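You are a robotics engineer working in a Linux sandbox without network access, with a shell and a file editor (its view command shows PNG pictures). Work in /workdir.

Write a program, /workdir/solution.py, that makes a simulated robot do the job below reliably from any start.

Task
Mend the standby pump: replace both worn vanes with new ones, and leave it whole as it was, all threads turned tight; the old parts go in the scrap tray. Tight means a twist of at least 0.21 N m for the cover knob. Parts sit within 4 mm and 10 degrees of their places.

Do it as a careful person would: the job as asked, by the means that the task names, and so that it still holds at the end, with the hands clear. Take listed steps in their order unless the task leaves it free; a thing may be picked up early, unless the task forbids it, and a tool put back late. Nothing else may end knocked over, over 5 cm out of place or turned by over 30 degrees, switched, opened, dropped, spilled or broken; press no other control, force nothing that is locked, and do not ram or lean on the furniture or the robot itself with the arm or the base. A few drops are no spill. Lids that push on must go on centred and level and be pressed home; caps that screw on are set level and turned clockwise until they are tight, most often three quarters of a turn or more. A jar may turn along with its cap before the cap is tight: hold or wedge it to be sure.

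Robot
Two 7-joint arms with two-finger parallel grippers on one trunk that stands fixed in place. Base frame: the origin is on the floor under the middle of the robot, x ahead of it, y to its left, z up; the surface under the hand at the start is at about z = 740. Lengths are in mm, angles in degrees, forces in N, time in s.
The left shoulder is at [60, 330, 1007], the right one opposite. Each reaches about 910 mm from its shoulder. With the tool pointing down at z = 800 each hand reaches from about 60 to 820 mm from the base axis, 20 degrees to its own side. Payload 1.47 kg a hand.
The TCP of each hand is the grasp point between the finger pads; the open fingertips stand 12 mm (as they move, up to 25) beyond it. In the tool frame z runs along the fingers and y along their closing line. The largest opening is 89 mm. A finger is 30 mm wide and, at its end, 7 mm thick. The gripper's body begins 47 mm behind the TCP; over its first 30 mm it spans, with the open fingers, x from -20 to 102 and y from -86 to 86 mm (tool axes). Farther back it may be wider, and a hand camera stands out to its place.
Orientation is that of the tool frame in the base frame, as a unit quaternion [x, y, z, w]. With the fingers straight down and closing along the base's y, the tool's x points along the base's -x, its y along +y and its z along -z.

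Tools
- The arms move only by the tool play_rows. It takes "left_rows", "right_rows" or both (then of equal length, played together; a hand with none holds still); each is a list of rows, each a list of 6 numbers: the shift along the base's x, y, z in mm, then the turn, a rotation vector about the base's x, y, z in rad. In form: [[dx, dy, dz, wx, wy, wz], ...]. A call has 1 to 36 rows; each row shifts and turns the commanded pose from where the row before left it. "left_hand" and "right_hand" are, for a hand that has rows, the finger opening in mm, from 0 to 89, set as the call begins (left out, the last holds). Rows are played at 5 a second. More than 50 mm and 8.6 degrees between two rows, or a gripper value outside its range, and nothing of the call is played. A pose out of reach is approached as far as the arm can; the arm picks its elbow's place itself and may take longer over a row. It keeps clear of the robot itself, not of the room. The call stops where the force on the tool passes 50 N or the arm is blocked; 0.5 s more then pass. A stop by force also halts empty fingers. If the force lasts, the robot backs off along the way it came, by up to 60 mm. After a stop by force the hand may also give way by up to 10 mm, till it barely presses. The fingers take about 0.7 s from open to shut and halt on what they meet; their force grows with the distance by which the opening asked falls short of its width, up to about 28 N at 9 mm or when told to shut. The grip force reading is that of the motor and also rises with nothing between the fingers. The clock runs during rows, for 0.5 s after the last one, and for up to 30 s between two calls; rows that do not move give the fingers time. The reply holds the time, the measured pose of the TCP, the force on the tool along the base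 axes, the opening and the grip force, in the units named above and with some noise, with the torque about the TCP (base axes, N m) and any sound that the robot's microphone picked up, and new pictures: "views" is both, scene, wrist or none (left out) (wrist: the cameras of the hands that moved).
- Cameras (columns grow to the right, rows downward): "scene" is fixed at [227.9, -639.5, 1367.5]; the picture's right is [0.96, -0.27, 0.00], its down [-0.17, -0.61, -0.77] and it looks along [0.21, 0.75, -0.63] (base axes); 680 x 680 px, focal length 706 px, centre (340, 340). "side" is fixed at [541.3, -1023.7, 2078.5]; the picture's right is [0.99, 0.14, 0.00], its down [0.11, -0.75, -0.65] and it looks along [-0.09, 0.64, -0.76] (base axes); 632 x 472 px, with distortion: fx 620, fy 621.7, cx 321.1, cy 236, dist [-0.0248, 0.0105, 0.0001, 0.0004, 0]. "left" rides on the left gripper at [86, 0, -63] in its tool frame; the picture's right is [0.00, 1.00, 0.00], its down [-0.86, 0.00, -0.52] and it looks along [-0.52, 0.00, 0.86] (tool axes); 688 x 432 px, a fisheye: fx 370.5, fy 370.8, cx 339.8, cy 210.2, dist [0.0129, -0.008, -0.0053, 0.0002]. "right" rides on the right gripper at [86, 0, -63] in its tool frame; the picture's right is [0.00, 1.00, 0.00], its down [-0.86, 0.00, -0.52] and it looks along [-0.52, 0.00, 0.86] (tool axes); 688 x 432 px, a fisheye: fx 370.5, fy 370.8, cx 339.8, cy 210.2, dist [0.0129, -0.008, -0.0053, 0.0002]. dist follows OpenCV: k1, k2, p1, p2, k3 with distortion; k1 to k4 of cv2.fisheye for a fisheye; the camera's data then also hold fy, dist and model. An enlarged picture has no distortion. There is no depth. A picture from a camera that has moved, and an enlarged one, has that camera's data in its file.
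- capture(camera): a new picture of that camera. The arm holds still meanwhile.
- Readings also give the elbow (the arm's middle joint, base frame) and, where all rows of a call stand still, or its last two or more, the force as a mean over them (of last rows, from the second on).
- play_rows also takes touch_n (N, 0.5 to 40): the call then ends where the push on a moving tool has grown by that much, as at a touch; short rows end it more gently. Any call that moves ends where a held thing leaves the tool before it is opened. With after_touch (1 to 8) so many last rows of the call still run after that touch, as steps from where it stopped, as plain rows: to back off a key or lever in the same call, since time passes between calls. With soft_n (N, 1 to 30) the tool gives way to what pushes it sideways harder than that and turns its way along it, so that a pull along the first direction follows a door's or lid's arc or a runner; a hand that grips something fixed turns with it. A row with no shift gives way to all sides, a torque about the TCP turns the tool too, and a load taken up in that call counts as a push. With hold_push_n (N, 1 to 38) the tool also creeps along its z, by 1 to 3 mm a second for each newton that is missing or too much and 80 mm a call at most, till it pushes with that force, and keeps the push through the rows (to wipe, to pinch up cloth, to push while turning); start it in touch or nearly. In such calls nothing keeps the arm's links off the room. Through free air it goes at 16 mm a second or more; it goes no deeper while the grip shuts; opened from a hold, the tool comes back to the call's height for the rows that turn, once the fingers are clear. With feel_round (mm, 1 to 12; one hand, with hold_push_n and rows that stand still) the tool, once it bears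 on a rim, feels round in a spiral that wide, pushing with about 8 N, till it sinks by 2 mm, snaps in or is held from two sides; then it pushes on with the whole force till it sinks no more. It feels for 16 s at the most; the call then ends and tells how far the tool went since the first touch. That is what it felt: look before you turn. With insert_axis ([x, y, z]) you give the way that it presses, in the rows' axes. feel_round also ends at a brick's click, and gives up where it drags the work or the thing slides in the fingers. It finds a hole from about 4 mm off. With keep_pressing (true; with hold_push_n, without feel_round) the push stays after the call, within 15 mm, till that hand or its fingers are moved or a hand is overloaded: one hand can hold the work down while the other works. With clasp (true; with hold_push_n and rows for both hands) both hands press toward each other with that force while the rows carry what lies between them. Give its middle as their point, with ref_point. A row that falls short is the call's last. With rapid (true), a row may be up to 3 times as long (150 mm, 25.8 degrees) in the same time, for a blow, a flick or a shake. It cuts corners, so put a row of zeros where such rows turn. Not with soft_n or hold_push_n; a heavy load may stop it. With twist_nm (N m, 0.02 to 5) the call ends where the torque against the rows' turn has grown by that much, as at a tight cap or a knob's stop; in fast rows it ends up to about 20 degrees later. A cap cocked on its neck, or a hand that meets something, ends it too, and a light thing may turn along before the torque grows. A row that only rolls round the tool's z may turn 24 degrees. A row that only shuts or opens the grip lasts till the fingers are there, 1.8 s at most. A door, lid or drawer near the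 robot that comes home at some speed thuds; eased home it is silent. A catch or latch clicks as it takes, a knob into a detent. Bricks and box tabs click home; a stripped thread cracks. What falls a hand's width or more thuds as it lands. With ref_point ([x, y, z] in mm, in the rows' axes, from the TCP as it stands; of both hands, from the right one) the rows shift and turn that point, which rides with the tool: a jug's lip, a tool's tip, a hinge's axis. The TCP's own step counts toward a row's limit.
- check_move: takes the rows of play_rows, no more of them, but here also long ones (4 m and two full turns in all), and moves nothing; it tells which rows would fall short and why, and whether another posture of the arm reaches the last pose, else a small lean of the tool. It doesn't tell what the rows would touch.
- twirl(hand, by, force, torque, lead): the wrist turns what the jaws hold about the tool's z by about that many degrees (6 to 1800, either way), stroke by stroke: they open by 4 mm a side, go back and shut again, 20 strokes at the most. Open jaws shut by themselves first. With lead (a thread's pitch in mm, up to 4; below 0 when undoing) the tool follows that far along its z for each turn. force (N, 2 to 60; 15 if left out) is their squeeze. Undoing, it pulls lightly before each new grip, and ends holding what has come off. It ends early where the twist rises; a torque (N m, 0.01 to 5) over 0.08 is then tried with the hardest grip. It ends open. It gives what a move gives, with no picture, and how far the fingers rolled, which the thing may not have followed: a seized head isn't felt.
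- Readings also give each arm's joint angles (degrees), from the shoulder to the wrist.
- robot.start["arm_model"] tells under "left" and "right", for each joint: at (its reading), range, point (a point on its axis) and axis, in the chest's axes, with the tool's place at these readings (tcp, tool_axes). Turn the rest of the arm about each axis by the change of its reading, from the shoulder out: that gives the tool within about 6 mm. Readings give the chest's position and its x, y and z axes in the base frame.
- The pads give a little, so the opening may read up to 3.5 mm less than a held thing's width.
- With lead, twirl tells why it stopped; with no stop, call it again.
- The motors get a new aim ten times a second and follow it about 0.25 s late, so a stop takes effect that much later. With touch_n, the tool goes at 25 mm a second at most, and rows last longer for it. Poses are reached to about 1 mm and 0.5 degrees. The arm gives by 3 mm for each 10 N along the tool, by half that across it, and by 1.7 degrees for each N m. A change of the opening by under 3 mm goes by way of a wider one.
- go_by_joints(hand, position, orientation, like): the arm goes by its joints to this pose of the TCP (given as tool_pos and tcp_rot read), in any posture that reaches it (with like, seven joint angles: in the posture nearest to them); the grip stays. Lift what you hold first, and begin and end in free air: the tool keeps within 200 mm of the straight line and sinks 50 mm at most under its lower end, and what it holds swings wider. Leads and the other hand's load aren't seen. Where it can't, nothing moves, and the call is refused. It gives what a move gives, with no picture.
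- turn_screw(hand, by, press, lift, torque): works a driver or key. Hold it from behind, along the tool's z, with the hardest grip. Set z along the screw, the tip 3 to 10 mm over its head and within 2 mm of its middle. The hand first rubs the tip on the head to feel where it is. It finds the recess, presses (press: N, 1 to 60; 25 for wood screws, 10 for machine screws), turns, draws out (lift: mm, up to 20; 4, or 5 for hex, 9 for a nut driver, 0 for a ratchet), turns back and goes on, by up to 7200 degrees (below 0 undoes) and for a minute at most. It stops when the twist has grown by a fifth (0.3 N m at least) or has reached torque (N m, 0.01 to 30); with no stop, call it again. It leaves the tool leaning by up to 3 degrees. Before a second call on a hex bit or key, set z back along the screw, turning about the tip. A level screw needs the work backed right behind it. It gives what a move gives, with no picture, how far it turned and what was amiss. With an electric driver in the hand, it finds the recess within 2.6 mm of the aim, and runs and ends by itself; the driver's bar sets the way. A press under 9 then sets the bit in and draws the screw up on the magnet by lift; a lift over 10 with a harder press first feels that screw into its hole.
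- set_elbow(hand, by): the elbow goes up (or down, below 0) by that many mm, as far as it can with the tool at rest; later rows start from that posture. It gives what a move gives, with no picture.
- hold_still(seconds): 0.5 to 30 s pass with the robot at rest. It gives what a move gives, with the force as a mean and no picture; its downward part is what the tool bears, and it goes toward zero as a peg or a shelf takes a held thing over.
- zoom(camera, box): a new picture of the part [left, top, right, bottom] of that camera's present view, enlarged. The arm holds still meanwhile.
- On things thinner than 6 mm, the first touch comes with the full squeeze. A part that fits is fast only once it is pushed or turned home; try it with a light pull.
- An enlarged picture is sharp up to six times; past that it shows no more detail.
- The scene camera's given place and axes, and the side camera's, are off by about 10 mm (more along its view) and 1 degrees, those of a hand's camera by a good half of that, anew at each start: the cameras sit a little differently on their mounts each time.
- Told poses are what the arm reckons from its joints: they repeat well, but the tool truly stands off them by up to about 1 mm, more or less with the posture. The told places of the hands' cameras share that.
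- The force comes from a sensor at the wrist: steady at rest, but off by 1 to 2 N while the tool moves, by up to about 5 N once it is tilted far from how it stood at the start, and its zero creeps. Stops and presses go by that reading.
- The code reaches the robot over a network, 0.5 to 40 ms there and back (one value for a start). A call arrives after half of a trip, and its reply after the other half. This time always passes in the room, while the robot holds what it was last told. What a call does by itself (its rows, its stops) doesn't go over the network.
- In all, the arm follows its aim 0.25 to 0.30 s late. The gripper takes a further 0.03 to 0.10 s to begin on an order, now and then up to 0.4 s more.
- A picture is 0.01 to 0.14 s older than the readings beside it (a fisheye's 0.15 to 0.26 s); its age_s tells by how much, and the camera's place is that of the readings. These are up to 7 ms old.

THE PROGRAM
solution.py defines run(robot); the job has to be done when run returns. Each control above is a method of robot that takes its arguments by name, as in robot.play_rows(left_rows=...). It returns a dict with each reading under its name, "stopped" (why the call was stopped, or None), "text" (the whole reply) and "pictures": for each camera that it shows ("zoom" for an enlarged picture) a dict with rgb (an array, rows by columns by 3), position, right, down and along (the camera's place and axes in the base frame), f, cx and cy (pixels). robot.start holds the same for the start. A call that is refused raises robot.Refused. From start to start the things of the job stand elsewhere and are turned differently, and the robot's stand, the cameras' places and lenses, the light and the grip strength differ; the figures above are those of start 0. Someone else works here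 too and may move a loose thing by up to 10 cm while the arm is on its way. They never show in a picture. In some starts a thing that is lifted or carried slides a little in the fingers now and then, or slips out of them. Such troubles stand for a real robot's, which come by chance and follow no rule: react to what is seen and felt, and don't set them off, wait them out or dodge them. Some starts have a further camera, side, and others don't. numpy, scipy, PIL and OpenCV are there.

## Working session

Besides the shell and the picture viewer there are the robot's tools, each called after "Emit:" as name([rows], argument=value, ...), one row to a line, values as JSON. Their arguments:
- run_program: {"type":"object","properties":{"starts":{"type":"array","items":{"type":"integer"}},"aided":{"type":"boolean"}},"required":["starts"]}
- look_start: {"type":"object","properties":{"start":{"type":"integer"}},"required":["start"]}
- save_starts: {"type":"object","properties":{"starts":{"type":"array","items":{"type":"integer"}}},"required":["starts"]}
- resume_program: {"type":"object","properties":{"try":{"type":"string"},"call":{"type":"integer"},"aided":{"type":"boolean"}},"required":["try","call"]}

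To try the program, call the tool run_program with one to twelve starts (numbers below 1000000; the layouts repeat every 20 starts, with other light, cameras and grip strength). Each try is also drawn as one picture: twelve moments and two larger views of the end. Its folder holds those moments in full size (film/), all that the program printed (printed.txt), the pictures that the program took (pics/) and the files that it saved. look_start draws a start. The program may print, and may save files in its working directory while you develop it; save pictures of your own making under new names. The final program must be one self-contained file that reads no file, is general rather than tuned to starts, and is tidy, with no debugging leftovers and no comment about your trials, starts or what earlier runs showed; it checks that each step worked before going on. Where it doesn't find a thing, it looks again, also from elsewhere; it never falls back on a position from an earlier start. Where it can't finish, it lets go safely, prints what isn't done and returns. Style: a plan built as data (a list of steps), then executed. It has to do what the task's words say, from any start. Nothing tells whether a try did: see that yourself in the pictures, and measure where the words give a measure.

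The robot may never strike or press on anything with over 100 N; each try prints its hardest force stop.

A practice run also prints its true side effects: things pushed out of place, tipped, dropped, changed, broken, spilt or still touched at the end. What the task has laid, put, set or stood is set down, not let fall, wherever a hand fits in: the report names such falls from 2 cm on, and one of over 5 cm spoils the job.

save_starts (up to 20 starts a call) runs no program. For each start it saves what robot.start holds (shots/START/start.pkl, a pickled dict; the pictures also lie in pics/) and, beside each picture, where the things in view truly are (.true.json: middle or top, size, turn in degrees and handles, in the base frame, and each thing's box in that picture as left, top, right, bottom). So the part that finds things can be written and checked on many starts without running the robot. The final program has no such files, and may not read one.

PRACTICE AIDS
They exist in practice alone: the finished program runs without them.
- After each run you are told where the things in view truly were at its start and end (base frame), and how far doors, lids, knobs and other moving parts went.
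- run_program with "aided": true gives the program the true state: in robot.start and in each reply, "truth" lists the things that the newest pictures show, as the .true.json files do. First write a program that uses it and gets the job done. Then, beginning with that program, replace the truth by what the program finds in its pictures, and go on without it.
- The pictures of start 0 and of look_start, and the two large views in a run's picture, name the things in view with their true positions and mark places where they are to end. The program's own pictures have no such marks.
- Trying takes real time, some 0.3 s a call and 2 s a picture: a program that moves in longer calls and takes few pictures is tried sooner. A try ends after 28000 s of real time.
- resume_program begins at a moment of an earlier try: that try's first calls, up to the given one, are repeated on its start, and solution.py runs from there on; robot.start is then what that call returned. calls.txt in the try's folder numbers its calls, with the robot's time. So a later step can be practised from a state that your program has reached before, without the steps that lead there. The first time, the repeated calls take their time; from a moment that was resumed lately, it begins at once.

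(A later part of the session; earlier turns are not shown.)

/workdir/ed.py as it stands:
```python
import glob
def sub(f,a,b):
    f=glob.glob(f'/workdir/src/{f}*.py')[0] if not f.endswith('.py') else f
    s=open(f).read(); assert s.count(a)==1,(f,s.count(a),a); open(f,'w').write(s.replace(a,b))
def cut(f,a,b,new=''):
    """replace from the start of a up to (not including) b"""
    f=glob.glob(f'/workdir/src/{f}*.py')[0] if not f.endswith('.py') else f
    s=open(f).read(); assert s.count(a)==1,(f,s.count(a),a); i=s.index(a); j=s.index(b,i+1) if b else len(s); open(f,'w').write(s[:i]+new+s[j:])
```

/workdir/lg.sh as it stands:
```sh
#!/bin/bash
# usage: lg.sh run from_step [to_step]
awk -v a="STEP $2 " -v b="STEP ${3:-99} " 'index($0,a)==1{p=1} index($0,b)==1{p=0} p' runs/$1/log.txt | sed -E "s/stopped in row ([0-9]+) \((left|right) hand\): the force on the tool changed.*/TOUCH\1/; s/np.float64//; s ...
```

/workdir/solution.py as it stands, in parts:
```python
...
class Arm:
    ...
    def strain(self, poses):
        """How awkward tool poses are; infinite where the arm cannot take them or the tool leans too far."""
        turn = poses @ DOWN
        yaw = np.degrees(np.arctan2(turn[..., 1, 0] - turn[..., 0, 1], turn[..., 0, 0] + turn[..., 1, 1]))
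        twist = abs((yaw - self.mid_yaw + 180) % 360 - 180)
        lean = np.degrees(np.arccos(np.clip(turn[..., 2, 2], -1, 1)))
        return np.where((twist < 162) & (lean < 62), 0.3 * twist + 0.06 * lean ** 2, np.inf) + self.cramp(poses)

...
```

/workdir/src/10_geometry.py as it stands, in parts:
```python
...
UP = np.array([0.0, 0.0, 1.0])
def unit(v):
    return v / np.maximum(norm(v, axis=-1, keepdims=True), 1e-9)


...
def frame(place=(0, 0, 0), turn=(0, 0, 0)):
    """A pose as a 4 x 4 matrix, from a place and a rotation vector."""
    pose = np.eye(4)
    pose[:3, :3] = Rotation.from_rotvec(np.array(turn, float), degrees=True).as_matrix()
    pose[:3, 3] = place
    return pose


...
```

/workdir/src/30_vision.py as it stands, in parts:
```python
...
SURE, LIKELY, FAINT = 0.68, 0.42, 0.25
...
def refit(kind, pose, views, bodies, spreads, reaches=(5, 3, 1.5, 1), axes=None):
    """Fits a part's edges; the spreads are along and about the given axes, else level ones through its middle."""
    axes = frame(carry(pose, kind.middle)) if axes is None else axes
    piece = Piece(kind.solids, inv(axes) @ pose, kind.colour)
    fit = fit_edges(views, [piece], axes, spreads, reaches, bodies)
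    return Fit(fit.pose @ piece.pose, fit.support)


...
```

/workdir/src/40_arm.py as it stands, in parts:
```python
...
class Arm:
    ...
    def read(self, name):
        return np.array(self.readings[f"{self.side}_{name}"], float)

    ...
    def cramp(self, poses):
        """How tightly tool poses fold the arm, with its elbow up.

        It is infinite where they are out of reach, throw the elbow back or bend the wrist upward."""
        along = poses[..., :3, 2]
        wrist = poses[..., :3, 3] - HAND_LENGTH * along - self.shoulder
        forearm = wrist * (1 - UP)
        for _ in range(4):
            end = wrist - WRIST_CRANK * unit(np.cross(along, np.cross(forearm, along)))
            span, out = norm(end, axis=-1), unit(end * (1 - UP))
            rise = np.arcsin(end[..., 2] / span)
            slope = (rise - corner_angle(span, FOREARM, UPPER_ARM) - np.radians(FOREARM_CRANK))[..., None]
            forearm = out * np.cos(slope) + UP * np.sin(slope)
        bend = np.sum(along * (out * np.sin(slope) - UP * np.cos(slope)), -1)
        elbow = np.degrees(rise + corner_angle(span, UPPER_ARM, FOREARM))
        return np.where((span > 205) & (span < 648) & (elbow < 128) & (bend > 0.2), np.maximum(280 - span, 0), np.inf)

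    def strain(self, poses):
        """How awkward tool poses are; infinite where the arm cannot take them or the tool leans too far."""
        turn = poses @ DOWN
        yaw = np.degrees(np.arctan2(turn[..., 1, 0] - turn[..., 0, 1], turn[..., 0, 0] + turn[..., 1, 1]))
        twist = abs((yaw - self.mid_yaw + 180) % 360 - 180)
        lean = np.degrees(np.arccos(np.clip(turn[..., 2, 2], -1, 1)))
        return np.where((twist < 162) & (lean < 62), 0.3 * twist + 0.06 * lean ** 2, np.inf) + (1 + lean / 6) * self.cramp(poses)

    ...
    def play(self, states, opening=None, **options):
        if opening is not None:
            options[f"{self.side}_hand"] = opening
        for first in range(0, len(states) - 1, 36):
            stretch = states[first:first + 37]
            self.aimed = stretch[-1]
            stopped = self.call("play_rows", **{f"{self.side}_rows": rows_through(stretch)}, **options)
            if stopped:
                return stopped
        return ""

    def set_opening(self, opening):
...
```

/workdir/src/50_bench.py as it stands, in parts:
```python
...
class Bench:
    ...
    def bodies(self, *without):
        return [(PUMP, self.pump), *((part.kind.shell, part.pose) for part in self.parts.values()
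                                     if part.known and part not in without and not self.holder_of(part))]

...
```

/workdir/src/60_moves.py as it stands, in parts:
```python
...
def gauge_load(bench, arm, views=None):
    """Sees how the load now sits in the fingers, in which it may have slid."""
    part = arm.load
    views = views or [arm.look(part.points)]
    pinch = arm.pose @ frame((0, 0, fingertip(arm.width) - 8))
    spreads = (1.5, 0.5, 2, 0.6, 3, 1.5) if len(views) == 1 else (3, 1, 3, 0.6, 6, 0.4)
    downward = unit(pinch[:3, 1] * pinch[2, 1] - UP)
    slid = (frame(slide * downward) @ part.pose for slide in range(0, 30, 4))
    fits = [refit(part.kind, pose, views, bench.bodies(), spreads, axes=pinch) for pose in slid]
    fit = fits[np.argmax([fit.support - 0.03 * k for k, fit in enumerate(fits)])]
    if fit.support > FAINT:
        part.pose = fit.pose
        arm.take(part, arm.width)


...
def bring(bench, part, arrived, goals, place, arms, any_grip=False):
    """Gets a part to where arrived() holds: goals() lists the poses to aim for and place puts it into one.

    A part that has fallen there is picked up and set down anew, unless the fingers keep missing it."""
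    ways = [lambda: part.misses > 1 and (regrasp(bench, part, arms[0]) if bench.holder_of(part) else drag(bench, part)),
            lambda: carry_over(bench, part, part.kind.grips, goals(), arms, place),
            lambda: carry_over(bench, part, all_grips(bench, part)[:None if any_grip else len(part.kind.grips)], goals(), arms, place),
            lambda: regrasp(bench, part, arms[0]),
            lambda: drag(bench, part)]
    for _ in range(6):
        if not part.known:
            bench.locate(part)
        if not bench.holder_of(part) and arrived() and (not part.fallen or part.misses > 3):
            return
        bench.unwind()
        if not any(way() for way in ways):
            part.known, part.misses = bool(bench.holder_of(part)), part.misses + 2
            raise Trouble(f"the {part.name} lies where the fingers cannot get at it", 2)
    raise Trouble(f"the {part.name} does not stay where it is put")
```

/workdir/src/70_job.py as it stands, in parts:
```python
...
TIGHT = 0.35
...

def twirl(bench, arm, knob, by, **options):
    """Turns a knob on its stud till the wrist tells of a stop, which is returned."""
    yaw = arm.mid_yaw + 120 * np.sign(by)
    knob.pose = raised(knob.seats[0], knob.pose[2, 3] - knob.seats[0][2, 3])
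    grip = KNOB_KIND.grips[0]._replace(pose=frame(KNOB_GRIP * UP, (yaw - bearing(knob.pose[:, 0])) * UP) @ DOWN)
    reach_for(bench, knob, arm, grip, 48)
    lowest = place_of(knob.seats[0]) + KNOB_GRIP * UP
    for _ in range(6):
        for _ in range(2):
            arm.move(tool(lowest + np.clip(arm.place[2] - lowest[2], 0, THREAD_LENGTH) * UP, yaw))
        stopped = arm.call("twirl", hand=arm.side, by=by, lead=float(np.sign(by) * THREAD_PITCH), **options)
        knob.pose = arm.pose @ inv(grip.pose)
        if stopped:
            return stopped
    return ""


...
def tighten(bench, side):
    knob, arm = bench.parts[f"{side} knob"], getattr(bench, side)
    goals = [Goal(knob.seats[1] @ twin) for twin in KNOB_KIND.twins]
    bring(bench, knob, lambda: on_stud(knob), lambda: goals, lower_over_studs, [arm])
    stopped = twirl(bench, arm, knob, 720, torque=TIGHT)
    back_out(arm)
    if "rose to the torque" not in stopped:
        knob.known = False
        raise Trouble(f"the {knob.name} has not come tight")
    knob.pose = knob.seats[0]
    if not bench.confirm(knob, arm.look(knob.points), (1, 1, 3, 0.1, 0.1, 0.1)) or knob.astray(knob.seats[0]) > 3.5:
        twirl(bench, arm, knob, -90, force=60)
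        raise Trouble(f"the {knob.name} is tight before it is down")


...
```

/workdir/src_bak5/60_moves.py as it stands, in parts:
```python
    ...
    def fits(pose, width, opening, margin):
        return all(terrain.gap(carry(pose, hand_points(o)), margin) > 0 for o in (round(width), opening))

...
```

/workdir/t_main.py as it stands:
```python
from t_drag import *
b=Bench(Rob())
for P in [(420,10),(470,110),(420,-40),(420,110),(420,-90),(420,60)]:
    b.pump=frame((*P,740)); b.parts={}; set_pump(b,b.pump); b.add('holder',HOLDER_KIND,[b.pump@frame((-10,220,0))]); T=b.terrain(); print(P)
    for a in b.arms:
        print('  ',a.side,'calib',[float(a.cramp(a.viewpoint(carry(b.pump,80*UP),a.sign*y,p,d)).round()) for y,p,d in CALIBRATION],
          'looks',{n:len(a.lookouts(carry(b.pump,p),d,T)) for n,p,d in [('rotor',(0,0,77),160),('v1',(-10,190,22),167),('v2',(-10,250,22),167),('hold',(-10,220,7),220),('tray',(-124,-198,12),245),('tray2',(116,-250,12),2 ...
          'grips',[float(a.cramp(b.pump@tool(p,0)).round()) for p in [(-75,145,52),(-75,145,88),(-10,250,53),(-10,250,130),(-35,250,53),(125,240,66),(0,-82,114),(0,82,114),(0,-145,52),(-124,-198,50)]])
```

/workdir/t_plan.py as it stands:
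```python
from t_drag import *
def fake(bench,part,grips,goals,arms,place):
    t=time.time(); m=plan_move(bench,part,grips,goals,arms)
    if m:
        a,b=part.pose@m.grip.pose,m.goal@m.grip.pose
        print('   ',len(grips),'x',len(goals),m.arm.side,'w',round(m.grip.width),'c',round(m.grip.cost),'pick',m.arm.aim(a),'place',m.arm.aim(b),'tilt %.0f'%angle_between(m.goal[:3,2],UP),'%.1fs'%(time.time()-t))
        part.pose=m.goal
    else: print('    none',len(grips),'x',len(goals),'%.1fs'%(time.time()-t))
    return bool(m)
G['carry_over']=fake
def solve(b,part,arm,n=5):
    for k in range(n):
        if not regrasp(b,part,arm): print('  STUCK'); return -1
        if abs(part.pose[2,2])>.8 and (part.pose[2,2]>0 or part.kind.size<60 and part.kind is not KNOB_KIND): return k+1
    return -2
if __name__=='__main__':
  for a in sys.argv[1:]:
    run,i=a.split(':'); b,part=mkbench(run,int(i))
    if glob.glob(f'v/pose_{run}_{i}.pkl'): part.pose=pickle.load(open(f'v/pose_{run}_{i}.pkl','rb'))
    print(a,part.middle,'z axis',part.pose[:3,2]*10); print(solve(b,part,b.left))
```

```bash
cd /workdir && python3 - <<'E'
from ed import *
cut('60','''    downward = unit(pinch[:3, 1]''','''    fit = fits[np.argmax''','''    downward, fits = unit(pinch[:3, 1] * pinch[2, 1] - UP), []
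    for slide in range(0, 30, 4):
        if slide < 10 or all(fit.support < LIKELY for fit in fits):
            fits.append(refit(part.kind, frame(slide * downward) @ part.pose, views, bench.bodies(), spreads, axes=pinch))
''')
E
grep -hE "TROUBLE|DELIB|MEASURE" runs/030_start409/log.txt | cut -c1-200; W=190 ./lg.sh 030_start409 12 13 | grep -v check_move | head -120 | tail -92
```

```text
   DELIBERATE DROP left knob at [381.6 123.2 826.5] tilt 0.3 yaw -90.2 | err [ 0.6  0.2 -0.5] true tilt 0 yaw 179.0
TROUBLE the left knob slipped out of the left hand (real 841s)
   DELIBERATE DROP first new vane at [413.6 175.  787.4] tilt 0.2 yaw 5.8 | err [-0.4  0.   0.4] true tilt 0 yaw 6.0
TROUBLE the first new vane does not go down into its seat (real 1965s)
TROUBLE the first new vane does not go down into its seat (real 2059s)
TROUBLE the first new vane does not go down into its seat (real 2141s)
TROUBLE the first new vane slipped out of the left hand (real 2151s)
TROUBLE the first new vane is not where it was (real 2386s)
   DELIBERATE DROP cover at [524.5 210.2 792.1] tilt 0.2 yaw -0.2 | err [0.5 0.2 0.1] true tilt 0 yaw -90.0
TROUBLE the cover slipped out of the left hand (real 2824s)
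MEASURE left 149.5:0.02:148.0 148.0:0.20:148.0 146.6:0.51:147.0
MEASURE right -150.1:0.30:-103.0 -151.6:0.19:-103.0 -153.1:0.39:-104.0 -154.9:0.42:-105.0 -156.1:0.07:-105.0 -157.9:0.26:-106.0 -159.2:0.18:-107.0 -160.5:0.47:-108.0
 #279 t851.8 3 l [453.1 36.8 873. 44.8 0. 0.5] F[1.4 3.4 0.6] op6.1 
 #280 t852.9 3 l [452.2 36. 873.8 44.8 0.1 0.3] F[2.3 5.1 2.1] op6.1 {'touch_n': 12} 
 #281 t854.0 22 l [453. 35.9 871.7 44.9 0.3 0.2] F[0.6 2. 0.] op6.1 J[97 23 -64 119 26 54 -117] {'touch_n': 4} TOUCH3
 #282 t855.1 3 l [452.8 35.9 875.1 45. 0.2 0.2] F[0. 0.3 0.1] op6.1 
 #283 t856.3 3 l [451. 36.1 875.2 44.5 0 0.4] F[1.3 1.5 0.9] op5.8 {'touch_n': 12} 
 #284 t857.7 23 l [452.1 37.7 869.4 44.5 0.1 0.4] F[1.2 2.4 0.9] op5.8 J[96 23 -64 120 26 53 -118] {'touch_n': 4} TOUCH4
 #285 t858.8 3 l [451.2 37.1 872. 44.4 -0.1 0.5] F[1. 2.4 0.6] op5.8 
 #286 t859.9 3 l [451.5 36.7 872.1 44.4 0.2 0.4] F[0.4 4. 0.9] op5.8 {'touch_n': 12} 
 #287 t861.1 22 l [452.6 37.2 869.5 44.4 0. 0.3] F[1.7 3. 1.1] op5.8 J[96 23 -63 120 26 53 -117] {'touch_n': 4} TOUCH4
 #288 t862.3 3 l [451.3 36.3 871.9 44.5 0.2 0.3] F[1.5 3.9 0.6] op5.8 
 #289 t863.4 3 l [451.2 36.3 872.2 45. -0.2 0.7] F[1.7 5.1 1.8] op5.8 {'touch_n': 12} 
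 #290 t864.8 22 l [453.8 36.3 866.8 45.2 -0.3 0.5] F[0.6 1.5 0.3] op5.8 J[95 23 -62 119 26 53 -117] {'touch_n': 4} TOUCH4
 #291 t865.9 3 l [453.7 36.2 870.4 45.2 -0.3 0.5] F[-0.1 0.2 0.3] op5.8 
 #292 t867.0 3 l [451.1 37. 870.5 44.8 -0.3 0.4] F[1.6 2. 0.6] op5.8 {'touch_n': 12} 
 #293 t868.5 21 l [452.7 37.9 864.5 44.7 -0.3 0.4] F[0.9 2.5 0.8] op5.1 J[94 22 -62 120 26 52 -117] {'touch_n': 4} TOUCH5
 #294 t869.6 3 l [451.3 37.5 867.2 44.8 -0.3 0.4] F[2. 1.8 0.2] op5.1 
 #295 t870.8 3 l [451.3 37.5 867.3 44.8 -0.3 0.4] F[1.5 1.8 0.4] op5.1 {'touch_n': 12} 
 #296 t872.0 20 l [452.1 37.2 865.6 44.9 -0.1 0] F[1.8 1.8 0.6] op5.1 J[95 22 -62 120 25 52 -116] {'touch_n': 4} TOUCH3
 #297 t873.1 3 l [451.1 36.7 867.6 44.9 -0.1 0.5] F[1.8 2.3 0.5] op5.1 
 #298 t874.2 3 l [450.4 36.6 868.2 44.8 0 0.7] F[3.3 3.6 1.1] op5.1 {'touch_n': 12} 
 #299 t875.4 21 l [451.8 36.7 866.6 44.8 -0.1 0.6] F[0.6 0.7 1.1] op5.1 J[94 22 -61 120 25 52 -116] {'touch_n': 4} TOUCH3
 #300 t876.5 3 l [451.4 36.6 869.2 44.8 -0.3 0.6] F[-0.4 -0.1 0.1] op5.1 
 #301 t877.6 3 l [449.4 37.1 869.4 44.8 -0.3 0.6] F[-0.2 0.5 -0.2] op5.1 {'touch_n': 12} 
 #302 t878.9 21 l [450.5 38.8 864.7 44.8 0. 0.5] F[1. 1.9 0.6] op5.1 J[94 21 -61 120 24 52 -116] {'touch_n': 4} TOUCH4
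 #303 t880.0 3 l [449.6 37.8 867.8 44.8 0 0.6] F[0.9 1.2 0.1] op5.1 
 #304 t881.1 3 l [451.4 35.5 868.1 44.8 -0.1 0.6] F[0.8 0.3 0.4] op5.1 {'touch_n': 12} 
 #305 t882.9 21 l [450.8 35.3 855.1 44.8 -0.3 0.6] F[0.2 -0.7 0.7] op5.1 J[92 23 -59 120 26 51 -117] {'touch_n': 4} TOUCH6
 #306 t884.0 3 l [450.8 35.3 858. 44.8 -0.3 0.6] F[-0.1 -0.1 0.] op5.1 
 #307 t885.2 3 l [451.6 36. 857.9 44.8 -0.3 0.6] F[-0.1 -0.2 -0.1] op5.1 {'touch_n': 12} 
 #308 t886.2 17 l [451.9 35.9 855.5 44.8 -0.3 0.6] F[0.5 -0.1 0.5] op5.1 J[92 22 -58 120 26 51 -117] {'touch_n': 4} TOUCH3
 #309 t887.4 3 l [451.2 36.2 858.6 44.8 -0.2 0.5] F[1.1 -1.3 0.3] op5.1 
 #310 t888.5 3 l [450.7 35.2 858.4 44.3 -0.3 0.5] F[0.4 -0.2 0.2] op5.1 {'touch_n': 12} 
 #311 t889.6 17 l [450.6 35. 855.1 44.3 -0.3 0.5] F[0.1 0. 0.8] op5.1 J[92 22 -58 120 25 50 -117] {'touch_n': 4} TOUCH3
 #312 t890.8 3 l [449.9 35.2 858.1 44.4 -0.4 0.4] F[0.7 -0.6 0.1] op5.1 
 #313 t891.9 3 l [450.7 36.6 858.3 44.4 -0.5 0.3] F[1.2 -2.2 0.1] op5.1 {'touch_n': 12} 
 #314 t893.0 17 l [450.9 36.6 855.7 44.6 -0.5 0.7] F[-0.1 -0.6 1.] op5.1 J[91 22 -58 121 25 50 -117] {'touch_n': 4} TOUCH3
 #315 t894.1 3 l [450.4 36.6 859.1 44.6 -0.6 0.5] F[1.8 -1.7 -0.7] op5.1 
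 #316 t895.2 3 l [451.4 36.1 859. 44.6 -0.4 0.6] F[-0.2 0.3 0.1] op5.1 {'touch_n': 12} 
 #317 t896.4 18 l [451.7 35.4 855.4 44.6 -0.5 0.5] F[-0.3 0. 1.1] op5.1 J[91 22 -57 120 25 51 -117] {'touch_n': 4} TOUCH3
 #318 t897.5 3 l [451.6 35.8 858.6 44.5 -0.4 0.7] F[-0.6 0.1 0.] op5.1 
 #319 t898.6 3 l [452.4 37.5 858.7 44.5 -0.4 0.6] F[-0.5 -0.1 0.2] op5.1 {'touch_n': 12} 
 #320 t899.7 17 l [452.5 37.3 856.3 44.6 -0.4 0.7] F[-0.6 0.1 0.6] op5.1 J[90 22 -57 120 25 51 -117] {'touch_n': 4} TOUCH3
 #321 t900.8 3 l [452.5 37.4 859.6 44.6 -0.4 0.6] F[-0.4 0. 0.2] op5.1 
 #322 t901.9 3 l [449.8 34.9 859.4 44.6 -0.4 0.6] F[-0.2 0. 0.1] op5.1 {'touch_n': 12} 
 #323 t903.1 18 l [450.2 34.5 854.8 44.5 -0.4 0.7] F[-0.5 0.3 0.1] op5.1 J[90 22 -57 120 24 50 -116] {'touch_n': 4} TOUCH4
 #324 t904.3 3 l [450.1 34.5 858. 44.5 0.1 0.7] F[0.4 -1.5 -0.2] op5.1 
 #325 t905.4 3 l [451.1 36.6 858.3 44.7 -0.3 0.4] F[1.3 -2.6 0.] op5.1 {'touch_n': 12} 
 #326 t906.5 17 l [451.7 38. 856.5 44.7 -0.3 0.2] F[1.5 -1.5 0.2] op5.1 J[90 21 -57 121 24 50 -116] {'touch_n': 4} TOUCH3
 #327 t907.6 3 l [451.3 38. 859.1 44.8 -0.3 0.4] F[2.2 -2. -1.2] op5.1 
 #328 t908.7 3 l [451.8 36.2 858.8 44.7 0 0.6] F[-0.4 0.3 0.2] op5.1 {'touch_n': 12} 
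 #329 t909.8 18 l [452.3 36.1 856.1 44.7 -0.2 0.7] F[-0.6 0.2 0.4] op4.8 J[90 22 -56 120 24 51 -116] {'touch_n': 4} TOUCH3
 #330 t910.9 3 l [452.5 36.1 858.9 44.7 -0.2 0.7] F[-0.5 0.2 0.] op4.8 
TROUBLE the first new vane does not go down into its seat (real 1965s)
 plan_move first new vane 16x4 -> left w5 o20 c0 pick [452.5 36.1 858.9 44.7 -0.2 0.7] place [451.4 35. 819.7 44.6 -0.3 0.6]
 #332 t913.1 6 l [452. 35. 874.5 44.7 -0.2 0.7] F[-0.1 0.1 -0.2] op4.8 {'touch_n': 12} 
 #335 t917.0 16 r [532.9 -128.5 1065.7 -239.7 21.6 12.5] F[-0.2 -0.3 0.3] op25.9 J[-18 14 36 89 16 86 74] 
 #337 t920.9 16 r [279.3 -470.2 1030.6 -239.8 0.3 0] F[-0.1 -0.2 0.4] op25.9 J[-39 -44 5 143 3 81 23] 
 fit_edges sup 0.72 at [419.2 5. 773.] yaw 44.66 moved [-0.3 0.1 0.] mount [4.8 1.1 -6.]
 fit_edges sup 0.80 at [420.5 3.2 773.] yaw 44.66 moved [0.9 -1.6 0] mount [4.8 -2.9 -1.]
 refit [55] NEW_VANE sup 0.31 at [442.8 28. 847.5] tilt 2.1 yaw 44.7 | err [-5.2 -4. 17.5] true tilt 22 yaw 45.0
 refit [56] NEW_VANE sup 0.30 at [443.7 28.8 844.8] tilt 2.8 yaw 44.7 | err [-4.3 -3.2 14.8] true tilt 22 yaw 45.0
 refit [57] NEW_VANE sup 0.30 at [443.1 28.4 840.5] tilt 2.7 yaw 44.7 | err [-4.9 -3.6 10.5] true tilt 22 yaw 45.0
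 #338 t922.4 3 l [451.8 34.9 874.3 44.7 -1.5 2.1] F[-0.7 -0.1 0.] op4.8 {'touch_n': 12} 
 #339 t924.6 22 l [450.8 34.6 854.2 44.7 -1.5 2.1] F[-0.6 0.2 0.6] op4.8 J[87 21 -54 120 25 51 -117] {'touch_n': 4} TOUCH9
 #340 t925.7 3 l [451.7 35.3 857.3 44.7 -1.5 2.1] F[-0.3 -0.1 0.2] op4.8 
 #341 t926.9 3 l [452.2 35. 857.1 44.6 -1.5 2.2] F[-1.4 1.1 -0.1] op4.8 {'touch_n': 12} 
 #342 t927.9 16 l [452.5 35.3 854.8 44.7 -1.6 2.1] F[-0.2 0.2 0.4] op5.1 J[87 21 -54 120 25 51 -117] {'touch_n': 4} TOUCH3
 #343 t929.0 3 l [452.4 35.3 858.1 44.7 -1.6 2.1] F[-0.7 -0.1 0.] op5.1 
 #344 t930.2 3 l [450.9 34.4 857.6 44.7 -2.2 2.1] F[-1.1 0.5 0.2] op5.1 {'touch_n': 12} 
 #345 t931.4 17 l [451.5 34.7 854.2 44.7 -2.1 2.] F[-0.4 0.6 1.3] op5.1 J[86 20 -53 120 25 50 -117] {'touch_n': 4} TOUCH3
 #346 t932.5 3 l [451.1 34.1 857.3 44.7 -2.1 2.] F[-0.4 0.8 -0.1] op5.1 
 #347 t933.6 3 l [451.6 34.9 857.4 44.7 -1.5 2.2] F[-0.2 -0.1 0.1] op5.1 {'touch_n': 12} 
 #348 t934.7 16 l [451.5 35.1 854.5 44.7 -1.5 2.2] F[-0.3 0.1 0.7] op4.8 J[86 21 -53 120 24 51 -117] {'touch_n': 4} TOUCH3
 #349 t935.8 3 l [451.6 35.1 857.8 44.7 -1.5 2.2] F[-0.4 -0.2 0.1] op4.8 
 #350 t936.9 3 l [451.8 34.2 857.5 44.6 -1.4 2.2] F[-2.7 1.7 0.3] op4.8 {'touch_n': 12} 
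 #351 t938.1 17 l [451.8 34. 854.6 44.6 -1.5 2.2] F[-0.8 0.6 0.5] op5.1 J[86 21 -53 120 24 51 -116] {'touch_n': 4} TOUCH3
 #352 t939.2 3 l [452.4 34.5 857.2 44.5 -1.8 2.2] F[-2.1 2.2 0.4] op5.1 
 #353 t940.3 3 l [452.9 35.5 857.3 44.6 -2. 2.2] F[-0.3 0.1 0.4] op5.1 {'touch_n': 12} 
 #354 t941.4 16 l [452.6 35.3 854.8 44.6 -2. 2.2] F[-0.8 0.1 1.1] op5.1 J[85 20 -52 120 24 51 -117] {'touch_n': 4} TOUCH3
 #355 t942.5 3 l [453.3 35.6 858. 44.6 -2. 2.2] F[-0.6 0.6 -0.1] op5.1 
 #356 t943.6 3 l [450.9 33.5 857.8 44.5 -1.5 1.9] F[-0.1 0.2 0.] op5.1 {'touch_n': 12} 
 #357 t944.8 17 l [450.8 33.4 854. 44.5 -1.5 1.9] F[-0.5 0.3 1.] op5.1 J[86 20 -52 120 24 50 -116] {'touch_n': 4} TOUCH3
 #358 t945.9 3 l [450.6 33.4 857.1 44.5 -1.5 1.9] F[-0.3 0.3 0.1] op5.1 
 #359 t947.0 3 l [451.8 36. 857.5 44.6 -1.7 1.7] F[0.9 -1.1 0.4] op4.8 {'touch_n': 12} 
 #360 t948.1 16 l [452.3 36.8 855.4 44.5 -1.5 1.9] F[0. -0.4 1.] op4.8 J[85 20 -52 120 23 50 -116] {'touch_n': 4} TOUCH3
 #361 t949.2 3 l [452.3 36.7 858.2 44.5 -1.5 1.9] F[-0.2 0. 0.1] op4.8 
 #362 t950.3 3 l [453. 35.9 857.8 44.9 -1.8 2.3] F[-2. 2.5 0.] op4.8 {'touch_n': 12} 
 #363 t951.5 17 l [452.9 35.4 854.9 45. -1.9 2.4] F[-1. 0.5 0.9] op5.1 J[84 20 -51 120 24 51 -116] {'touch_n': 4} TOUCH3
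 #364 t952.6 3 l [453.4 35.6 857.6 44.9 -1.9 2.1] F[-2. 2.6 -0.2] op5.1 
TROUBLE the first new vane does not go down into its seat (real 2059s)
 plan_move first new vane 16x4 -> left w5 o20 c0 pick [453.4 35.6 857.6 44.9 -1.9 2.1] place [451.5 34.4 821.6 44.6 -1.7 2.]
 #366 t955.0 7 l [452.3 33.6 876.2 44.8 -1.9 2.1] F[-0.4 0.3 0.2] op5.1 {'touch_n': 12} 
```

```bash
cd /workdir && grep -h MEASURE runs/030*/log.txt | cut -c1-230; grep -h "twirl" runs/030_start40[023]/log.txt | grep torque | cut -c1-330; cat t_tight.py
```

```text
MEASURE left 149.7:0.39:160.0 148.3:0.32:160.0 146.8:0.49:160.0
MEASURE right -151.2:0.37:-48.0 -152.7:0.56:-48.0
MEASURE left 149.7:0.22:151.0 148.3:0.54:151.0
MEASURE right -151.0:0.37:-47.0 -152.5:0.54:-48.0
MEASURE left 149.1:0.31:160.0 147.6:0.49:160.0
MEASURE right -151.0:0.37:132.0 -152.3:0.42:131.0 -153.8:0.37:130.0 -155.4:0.16:129.0 -156.5:0.54:128.0
MEASURE left 149.5:-0.03:-11.0 148.1:0.26:-11.0 146.6:0.32:-11.0 145.1:0.07:-12.0 143.6:0.23:-12.0 142.2:0.51:-12.0
MEASURE right -151.1:0.38:-14.0 -152.5:0.34:-14.0 -154.0:0.48:-14.0
MEASURE left 148.7:0.43:125.0
MEASURE right -150.9:0.31:108.0 -152.3:0.43:107.0
MEASURE left 149.5:0.02:148.0 148.0:0.20:148.0 146.6:0.51:147.0
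MEASURE right -150.1:0.30:-103.0 -151.6:0.19:-103.0 -153.1:0.39:-104.0 -154.9:0.42:-105.0 -156.1:0.07:-105.0 -157.9:0.26:-106.0 -159.2:0.18:-107.0 -160.5:0.47:-108.0
MEASURE left 148.4:0.16:158.0 147.2:0.35:158.0 145.4:0.22:158.0 143.9:0.14:157.0 142.4:0.10:157.0 141.0:0.37:157.0 139.5:0.26:157.0 137.9:0.19:157.0 136.5:0.14:157.0 134.7:0.28:157.0 133.3:-0.02:156.0 131.8:0.34:156.0
MEASURE right -150.1:0.24:-103.0 -151.6:0.33:-104.0 -153.1:0.33:-104.0 -154.3:0.24:-105.0 -155.8:0.39:-106.0 -157.4:0.27:-107.0 -158.7:0.40:-108.0 -160.2:0.43:-109.0
MEASURE left 148.7:0.43:7.0
MEASURE right -150.5:0.23:137.0 -151.8:0.23:136.0 -153.3:0.45:136.0
MEASURE left 149.5:0.15:-116.0 147.8:0.19:-117.0 146.3:0.26:-117.0 144.8:0.23:-117.0 143.2:0.20:-117.0 141.9:0.29:-117.0 140.4:0.36:-118.0 138.7:0.13:-118.0 137.4:0.15:-119.0 136.0:0.35:-120.0 134.4:0.49:-121.0
MEASURE right -150.8:0.16:129.0 -152.2:0.34:128.0 -153.8:0.10:128.0 -155.3:0.28:127.0 -156.8:0.42:126.0 -158.2:0.38:125.0 -159.6:0.38:124.0 -161.4:0.16:123.0 -162.6:0.17:122.0 -164.1:0.15:122.0 -165.5:0.58:121.0
  #480 t1258.2 twirl l [420.1  93.3 859.4  89.6   0.2  -0.1] F[ 0.7 -0.2 -0.2] op47.2 J[ 19   2  15 134  -1  44 -56] {'by': 720, 'lead': 1.25, 'torque': 0.35}  fingers rolled: 720.0
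  #483 t1307.4 twirl l [420.4  92.  856.2  89.7   0.    0.3] F[ 0.7 -0.2 -0.2] op47.2 J[ 16   2  17 134  -1  44 -56] {'by': 720, 'lead': 1.25, 'torque': 0.35}  fingers rolled: 720.0
  #486 t1356.6 twirl l [420.2  92.1 854.4  90.2   0.3  -0.2] F[ 0.7 -0.2 -0.1] op47.2 J[ 16   2  18 134  -2  43 -55] {'by': 720, 'lead': 1.25, 'torque': 0.35}  fingers rolled: 720.0
  #489 t1375.5 twirl l [420.3  92.3 854.5 254.2  -0.1   0.3] F[ 0.6 -0.3 -0.2] op47.2 J[ 20   2  14 134   0  44 108] {'by': 720, 'lead': 1.25, 'torque': 0.35} the twist at the wrist rose to the torque asked for fingers rolled: 10.0
  #516 t1474.7 twirl r [ 419.9  -71.7  859.  -210.2    0.    -0.4] F[-0.3  0.4  0.2] op47.2 J[ 30   4   5 132  -1  44  66] {'by': 720, 'lead': 1.25, 'torque': 0.35}  fingers rolled: 720.0
  #519 t1523.9 twirl r [ 419.9  -72.1  857.5 -210.1    0.3   -0.6] F[-0.5  0.3  0.4] op47.2 J[ 23   4  12 132  -1  44  67] {'by': 720, 'lead': 1.25, 'torque': 0.35}  fingers rolled: 720.0
  #522 t1573.3 twirl r [ 419.7  -71.9  855.5 -209.7    0.1    0.2] F[-0.4  0.1  0.3] op47.2 J[ 22   4  14 132  -1  44  66] {'by': 720, 'lead': 1.25, 'torque': 0.35}  fingers rolled: 720.0
  #525 t1592.5 twirl r [420.7 -72.5 855.5 -45.9  -0.2  -0.1] F[-0.3  0.2  0.4] op47.2 J[ 15   5  21 132  -3  44 -97] {'by': 720, 'lead': 1.25, 'torque': 0.35} the twist at the wrist rose to the torque asked for fingers rolled: 9.0
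  #417 t1152.1 twirl l [419.8  91.6 860.   89.6  -0.4  -0.7] F[-0.2  0.2 -0.4] op47.5 J[ 19   1  14 135   0  43 -56] {'by': 720, 'lead': 1.25, 'torque': 0.35}  fingers rolled: 720.0
  #420 t1200.6 twirl l [419.7  92.4 857.7  89.9   0.2  -0.6] F[-0.7 -0.3  0. ] op47.5 J[ 17   2  17 135  -2  43 -55] {'by': 720, 'lead': 1.25, 'torque': 0.35}  fingers rolled: 720.0
  #423 t1249.2 twirl l [420.5  91.9 854.6  89.7  -0.4   1.1] F[-0.5 -0.2 -0.4] op47.5 J[ 16   3  17 134   0  44 -57] {'by': 720, 'lead': 1.25, 'torque': 0.35}  fingers rolled: 720.0
  #426 t1268.2 twirl l [419.7  91.4 854.9 254.5   0.3  -0.2] F[-0.6  0.1 -0.1] op47.2 J[ 20   2  14 134  -1  43 109] {'by': 720, 'lead': 1.25, 'torque': 0.35} the twist at the wrist rose to the torque asked for fingers rolled: 10.0
  #500 t1455.7 twirl r [ 419.8  -72.4  859.4 -210.4   -0.8   -0.2] F[-0.1  0.3 -0.7] op47.2 J[ 21   4  15 132  -2  45  68] {'by': 720, 'lead': 1.25, 'torque': 0.35}  fingers rolled: 720.0
  #503 t1504.2 twirl r [ 419.3  -72.4  858.2 -210.     0.4    0. ] F[ 0.   0.4 -0.6] op47.2 J[ 20   4  15 132  -1  44  66] {'by': 720, 'lead': 1.25, 'torque': 0.35}  fingers rolled: 720.0
  #506 t1553.9 twirl r [ 420.1  -72.8  856.1 -209.7   -0.1    0.1] F[ 0.1  0.5 -0.6] op47.2 J[ 21   4  15 132  -2  44  66] {'by': 720, 'lead': 1.25, 'torque': 0.35}  fingers rolled: 720.0
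  #509 t1573.0 twirl r [419.7 -72.8 856.  -47.4  -0.1   0. ] F[ 0.2  0.5 -0.5] op47.2 J[ 14   4  22 132  -2  44 -95] {'by': 720, 'lead': 1.25, 'torque': 0.35} the twist at the wrist rose to the torque asked for fingers rolled: 10.0
  #440 t1209.0 twirl l [419.9  92.7 858.9  89.7   0.3   0.2] F[-0.2  0.5 -0.2] op47.2 J[ 24   2  10 134  -1  44 -56] {'by': 720, 'lead': 1.25, 'torque': 0.35}  fingers rolled: 720.0
  #443 t1257.8 twirl l [420.   92.6 856.5  90.2  -0.9  -0.1] F[-0.2  0.3 -0.4] op47.2 J[ 18   2  15 135   0  43 -57] {'by': 720, 'lead': 1.25, 'torque': 0.35}  fingers rolled: 720.0
  #446 t1306.8 twirl l [419.8  92.  854.8  89.8   0.4  -0.1] F[-0.3  0.3 -0.2] op47.6 J[ 16   3  18 134  -2  44 -55] {'by': 720, 'lead': 1.25, 'torque': 0.35}  fingers rolled: 720.0
  #449 t1326.0 twirl l [420.2  93.2 854.3 252.6  -0.   -0.2] F[-0.4  0.3 -0.3] op47.6 J[ 20   2  13 135  -1  43 107] {'by': 720, 'lead': 1.25, 'torque': 0.35} the twist at the wrist rose to the torque asked for fingers rolled: 10.0
  #474 t1414.9 twirl r [ 420.5  -71.9  859.4 -210.    -0.1   -0.1] F[ 0.7  0.5 -0.5] op46.0 J[ 17   4  19 132  -2  45  67] {'by': 720, 'lead': 1.25, 'torque': 0.35}  fingers rolled: 720.0
  #477 t1463.7 twirl r [ 420.1  -71.7  857.5 -210.1   -0.2    0.3] F[ 0.5  0.2 -1. ] op47.2 J[ 19   4  17 132  -2  45  67] {'by': 720, 'lead': 1.25, 'torque': 0.35}  fingers rolled: 720.0
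  #480 t1512.5 twirl r [ 419.3  -71.9  855.9 -210.4    0.8   -0.7] F[ 0.6  0.5 -0.7] op47.2 J[ 20   4  16 133  -1  43  67] {'by': 720, 'lead': 1.25, 'torque': 0.35}  fingers rolled: 720.0
  #483 t1531.6 twirl r [419.5 -71.4 855.9 -46.7  -0.1  -0.2] F[ 0.7  0.  -1. ] op47.2 J[ 13   4  23 132  -3  44 -96] {'by': 720, 'lead': 1.25, 'torque': 0.35} the twist at the wrist rose to the torque asked for fingers rolled: 10.0
import re,glob,sys
for r in sorted(sum((glob.glob(f'runs/{a}_*/log.txt') for a in sys.argv[1:]),[])):
    L=open(r).read().split('\n'); out=[]; y0=None; rolled=[]
    for i,l in enumerate(L):
        m=re.search(r'refit.*KNOB_KIND.*true tilt \S+ yaw (\S+)',l)
        if m:
            if rolled: out.append(f"{(y0-float(m.group(1)))%360:.0f}({'+'.join(rolled)})"); rolled=[]
            y0=float(m.group(1))
        if 'twirl' in l and "'torque'" in l: rolled.append(re.search(r'rolled: (\S+)',l).group(1).replace('.0','').replace('720','F'))
    if out: print(r.split('/')[1],*out)
```

```bash
cd /workdir && python3 t_tight.py 026 025 030
```

```text
025_start10 16(F+F+F+10) 15(F+F+F+10)
025_start13 17(F+F+F+10) 15(F+F+F+10)
025_start15 19(F+F+F+10) 15(F+F+F+10)
025_start16 17(F+F+F+10) 15(F+F+F+10)
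025_start17 18(F+F+F+10) 15(F+F+F+11)
025_start18 17(F+F+F+10) 18(F+F+F+10)
025_start20 17(F+F+F+10) 16(F+F+F+10)
025_start27 16(F+F+F+10) 16(F+F+F+10)
030_start400 18(F+F+F+10) 22(F+F+F+9)
030_start402 25(F+F+F+10) 20(F+F+F+10)
030_start403 19(F+F+F+10) 16(F+F+F+10)
030_start405 17(F+F+F+9) 21(F+F+F+9)
030_start408 23(F+F+F+9) 22(F+F+F+9)
030_start409 18(F+F+F+10) 13(F+F+F+11)
030_start410 21(F+F+F+10) 12(F+F+F+10)
030_start415 17(F+F+F+10) 23(F+F+F+10)
030_start418 16(F+F+F+10) 14(F+F+F+10)
```

```bash
cd /workdir && python3 - <<'E'
from ed import *
sub('70','''def twirl(bench, arm, knob, by, **options):
    """Turns a knob on its stud till the wrist tells of a stop, which is returned."""''','''def twirl(bench, arm, knob, by, stops=1, **options):
    """Turns a knob on its stud till the wrist has told of so many stops; the last is returned."""''')
sub('70','''    for _ in range(6):
        for _ in range(2):''','''    for _ in range(5 + stops):
        for _ in range(2):''')
sub('70','''        if stopped:
            return stopped
    return ""
''','''        stops -= bool(stopped)
        if not stops:
            return stopped
    return ""
''')
sub('70','twirl(bench, arm, knob, 720, torque=TIGHT)','twirl(bench, arm, knob, 720, stops=2, torque=TIGHT)')
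s=open('t_plan.py').read()
if 'resource' not in s:
    s=s.replace("print(solve(b,part,b.left))","t=time.time(); print(solve(b,part,b.left),'%.0fs'%(time.time()-t),'peak MB',resource.getrusage(0).ru_maxrss//1024)").replace("from t_drag import *","from t_drag import *\nimport resource")
    open('t_plan.py','w').write(s)
E
cat > t_planall.sh <<'E'
(timeout 500 python3 t_plan.py 030_start414:24 030_start412:34 029_start313:23 029_start312:46 2>&1| cut -c1-200 > /tmp/a.txt) & (timeout 500 python3 t_plan.py 030_start417:54 029_start319:25 029_start306:29 028_start213:34 028_start212:24 2>&1| cut -c1-200 > /tmp/b.txt); wait; cat /tmp/a.txt /tmp/b.txt
E
bash t_planall.sh
```

```text
030_start414:24 [252.3  65.  762.3] z axis [ -0.  -0. -10.]
    none 784 x 72 7.6s
    784 x 1860 left w 32 c 171 pick [251.4  50.6 768.6 266.5  43.9  -2.7] place [259.2  62.9 768.1  15.   13.7 -51.2] tilt 83 9.2s
    346 x 72 left w 32 c 119 pick [286.8  70.3 768.6  15.  -11.4  42.5] place [270.   54.  784.1 105.   37.7  10.1] tilt 0 2.8s
2 23s peak MB 178
030_start412:34 [295.2 180.7 772.7] z axis [ 5.5  1.3 -8.3]
    1129 x 588 left w 35 c 300 pick [333.6 189.6 816.  103.4 -12.6  54.2] place [326.5 397.2 809.2  51.  -45.1 -41.3] tilt 30 5.3s
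1 16s peak MB 178
029_start313:23 [573.9 167.5 772.3] z axis [-2.7 -5.  -8.2]
    none 1032 x 960 1.8s
    1032 x 510 left w 11 c 345 pick [538.4 184.1 819.1  88.9 -15.6  16.7] place [474.3 214.9 814.7  90.4 -18.8   9.1] tilt 145 2.3s
    1144 x 960 left w 35 c 300 pick [507.3 160.  817.2 166.2  53.6 -12.5] place [501.8 260.3 822.2 194.7 -58.  -15.2] tilt 30 4.4s
2 48s peak MB 184
029_start312:46 [657.1 299.7 792.7] z axis [-1.9 -9.8 -0. ]
    522 x 1692 left w 28 c 176 pick [650.  263.8 793.6 262.4  42.  -15. ] place [610.5 326.1 807.6  60.8  40.3 -22.5] tilt 0 1.8s
1 10s peak MB 184
030_start417:54 [413.5 149.9 750.3] z axis [-2.9  8.8  3.7]
    96 x 144 left w 29 c 94 pick [414.7 149.9 769.2 290.2 -11.6  -0.3] place [284.1  95.7 768.7 239.9  49.5 -28.7] tilt 0 0.4s
1 1s peak MB 169
029_start319:25 [550.8  50.1 772.6] z axis [-2.2 -5.2 -8.2]
    none 1091 x 1248 3.1s
    1091 x 594 left w 11 c 345 pick [512.6  68.9 816.4  86.6 -16.5  13.3] place [492.8 137.9 810.9  75.5 -17.9   9.5] tilt 145 3.1s
    1141 x 1248 left w 35 c 300 pick [525.   71.3 816.8 162.3  54.1 -11.7] place [223.6 -14.2 821.2 263.8   2.4 -61.1] tilt 30 3.1s
2 37s peak MB 179
029_start306:29 [619.9 212.2 780.8] z axis [-2.4 -6.9 -6.8]
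    none 772 x 1296 1.9s
    772 x 636 left w 11 c 390 pick [580.8 241.6 816.3  75.4 -15.3   8.6] place [533.9 330.2 808.9  77.5  -4.8   1.6] tilt 145 2.0s
    1148 x 1296 left w 35 c 300 pick [570.  270.9 817.2 167.2  53.8 -11.5] place [562.9 363.  822.2 195.7 -57.8 -16.2] tilt 30 3.8s
2 50s peak MB 188
028_start213:34 [ 440.8 -186.   754.7] z axis [9.6 2.5 1.2]
    315 x 72 left w 32 c 149 pick [ 463.7 -180.1  768.9  194.5   -5.5   21.3] place [ 429.2 -188.6  787.2  209.8   30.3  -52.9] tilt 0 2.6s
1 3s peak MB 188
028_start212:24 [ 649.6 -102.7  754.6] z axis [-4.4  8.9  1.2]
    183 x 72 left w 32 c 236 pick [637.4 -78.2 769.3 116.4 -29.6 -14.7] place [559.4 -72.7 791.   60.2  43.4 -24.9] tilt 0 1.3s
1 2s peak MB 188
```

```bash
cd /workdir && python3 - <<'E'
from ed import *
sub('40','''+ (1 + lean / 6) * self.cramp(poses)''','''+ self.cramp(poses)''')
sub('40','''        return np.where((span > 205) & (span < 648) & (elbow < 128) & (bend > 0.2), np.maximum(280 - span, 0), np.inf)''',
'''        fold = np.maximum(280 - span, 0) * (1 + 11 * norm(along[..., :2], axis=-1))
        return np.where((span > 205) & (span < 648) & (fold < 250) & (elbow < 128) & (bend > 0.2), fold, np.inf)''')
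sub('40','''"""How tightly tool poses fold the arm, with its elbow up.
''','''"""How tightly tool poses fold the arm, with its elbow up; that counts for more when the tool leans.
''')
E
timeout 400 python3 t_plan.py 030_start412:34 2>&1 | cut -c1-200 & python3 t_main.py | cut -c1-330 | grep -A1 "^(4"; wait
```

```text
(420, 10)
   left calib [0.0, 0.0, 0.0, 0.0, 0.0, 0.0] looks {'rotor': 5, 'v1': 5, 'v2': 5, 'hold': 5, 'tray': 5, 'tray2': 1, 'lk': 5, 0: 5, 1: 5, 2: 5, 3: 5, 4: 1, 5: 5, 6: 1} grips [20.0, 13.0, 0.0, 0.0, 21.0, 0.0, 0.0, 0.0, 0.0, 0.0]
--
(470, 110)
   left calib [0.0, 0.0, 0.0, 0.0, 0.0, 0.0] looks {'rotor': 5, 'v1': 5, 'v2': 5, 'hold': 5, 'tray': 5, 'tray2': 2, 'lk': 5, 0: 5, 1: 5, 2: 5, 3: 5, 4: 2, 5: 5, 6: 1} grips [11.0, 4.0, 0.0, 0.0, 0.0, 0.0, 0.0, 0.0, 0.0, 0.0]
--
(420, -40)
   left calib [0.0, 0.0, 0.0, 0.0, 0.0, 0.0] looks {'rotor': 5, 'v1': 5, 'v2': 5, 'hold': 5, 'tray': 5, 'tray2': 0, 'lk': 5, 0: 5, 1: 5, 2: 5, 3: 5, 4: 1, 5: 5, 6: 0} grips [0.0, 0.0, 0.0, 0.0, 8.0, 0.0, 0.0, 0.0, 0.0, 0.0]
--
(420, 110)
   left calib [0.0, 0.0, 0.0, 0.0, 0.0, 0.0] looks {'rotor': 5, 'v1': 5, 'v2': 5, 'hold': 5, 'tray': 5, 'tray2': 2, 'lk': 5, 0: 5, 1: 4, 2: 5, 3: 5, 4: 3, 5: 4, 6: 3} grips [59.0, 51.0, 3.0, 0.0, 27.0, 0.0, 0.0, 0.0, 0.0, 0.0]
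--
(420, -90)
   left calib [0.0, 0.0, 0.0, 0.0, 0.0, 0.0] looks {'rotor': 5, 'v1': 5, 'v2': 5, 'hold': 5, 'tray': 3, 'tray2': 0, 'lk': 5, 0: 5, 1: 5, 2: 3, 3: 5, 4: 1, 5: 5, 6: 0} grips [0.0, 0.0, 0.0, 0.0, 0.0, 0.0, 0.0, 0.0, 0.0, 0.0]
--
(420, 60)
   left calib [0.0, 0.0, 0.0, 0.0, 0.0, 0.0] looks {'rotor': 5, 'v1': 5, 'v2': 5, 'hold': 5, 'tray': 5, 'tray2': 2, 'lk': 5, 0: 5, 1: 4, 2: 5, 3: 5, 4: 3, 5: 4, 6: 1} grips [43.0, 35.0, 3.0, 0.0, 28.0, 0.0, 0.0, 0.0, 0.0, 0.0]
030_start412:34 [295.2 180.7 772.7] z axis [ 5.5  1.3 -8.3]
    none 1129 x 588 4.2s
    1129 x 408 right w 11 c 345 pick [ 299.5  135.4  813.4 -153.     0.9  -20.1] place [ 364.1  298.3  820.5 -152.6   -7.7  -21.8] tilt 145 4.3s
    1127 x 588 left w 35 c 300 pick [394.8 365.3 812.8 105.6 -34.4  49.4] place [334.2 406.1 809.2  36.  -54.2 -28.2] tilt 30 4.5s
2 20s peak MB 177
```

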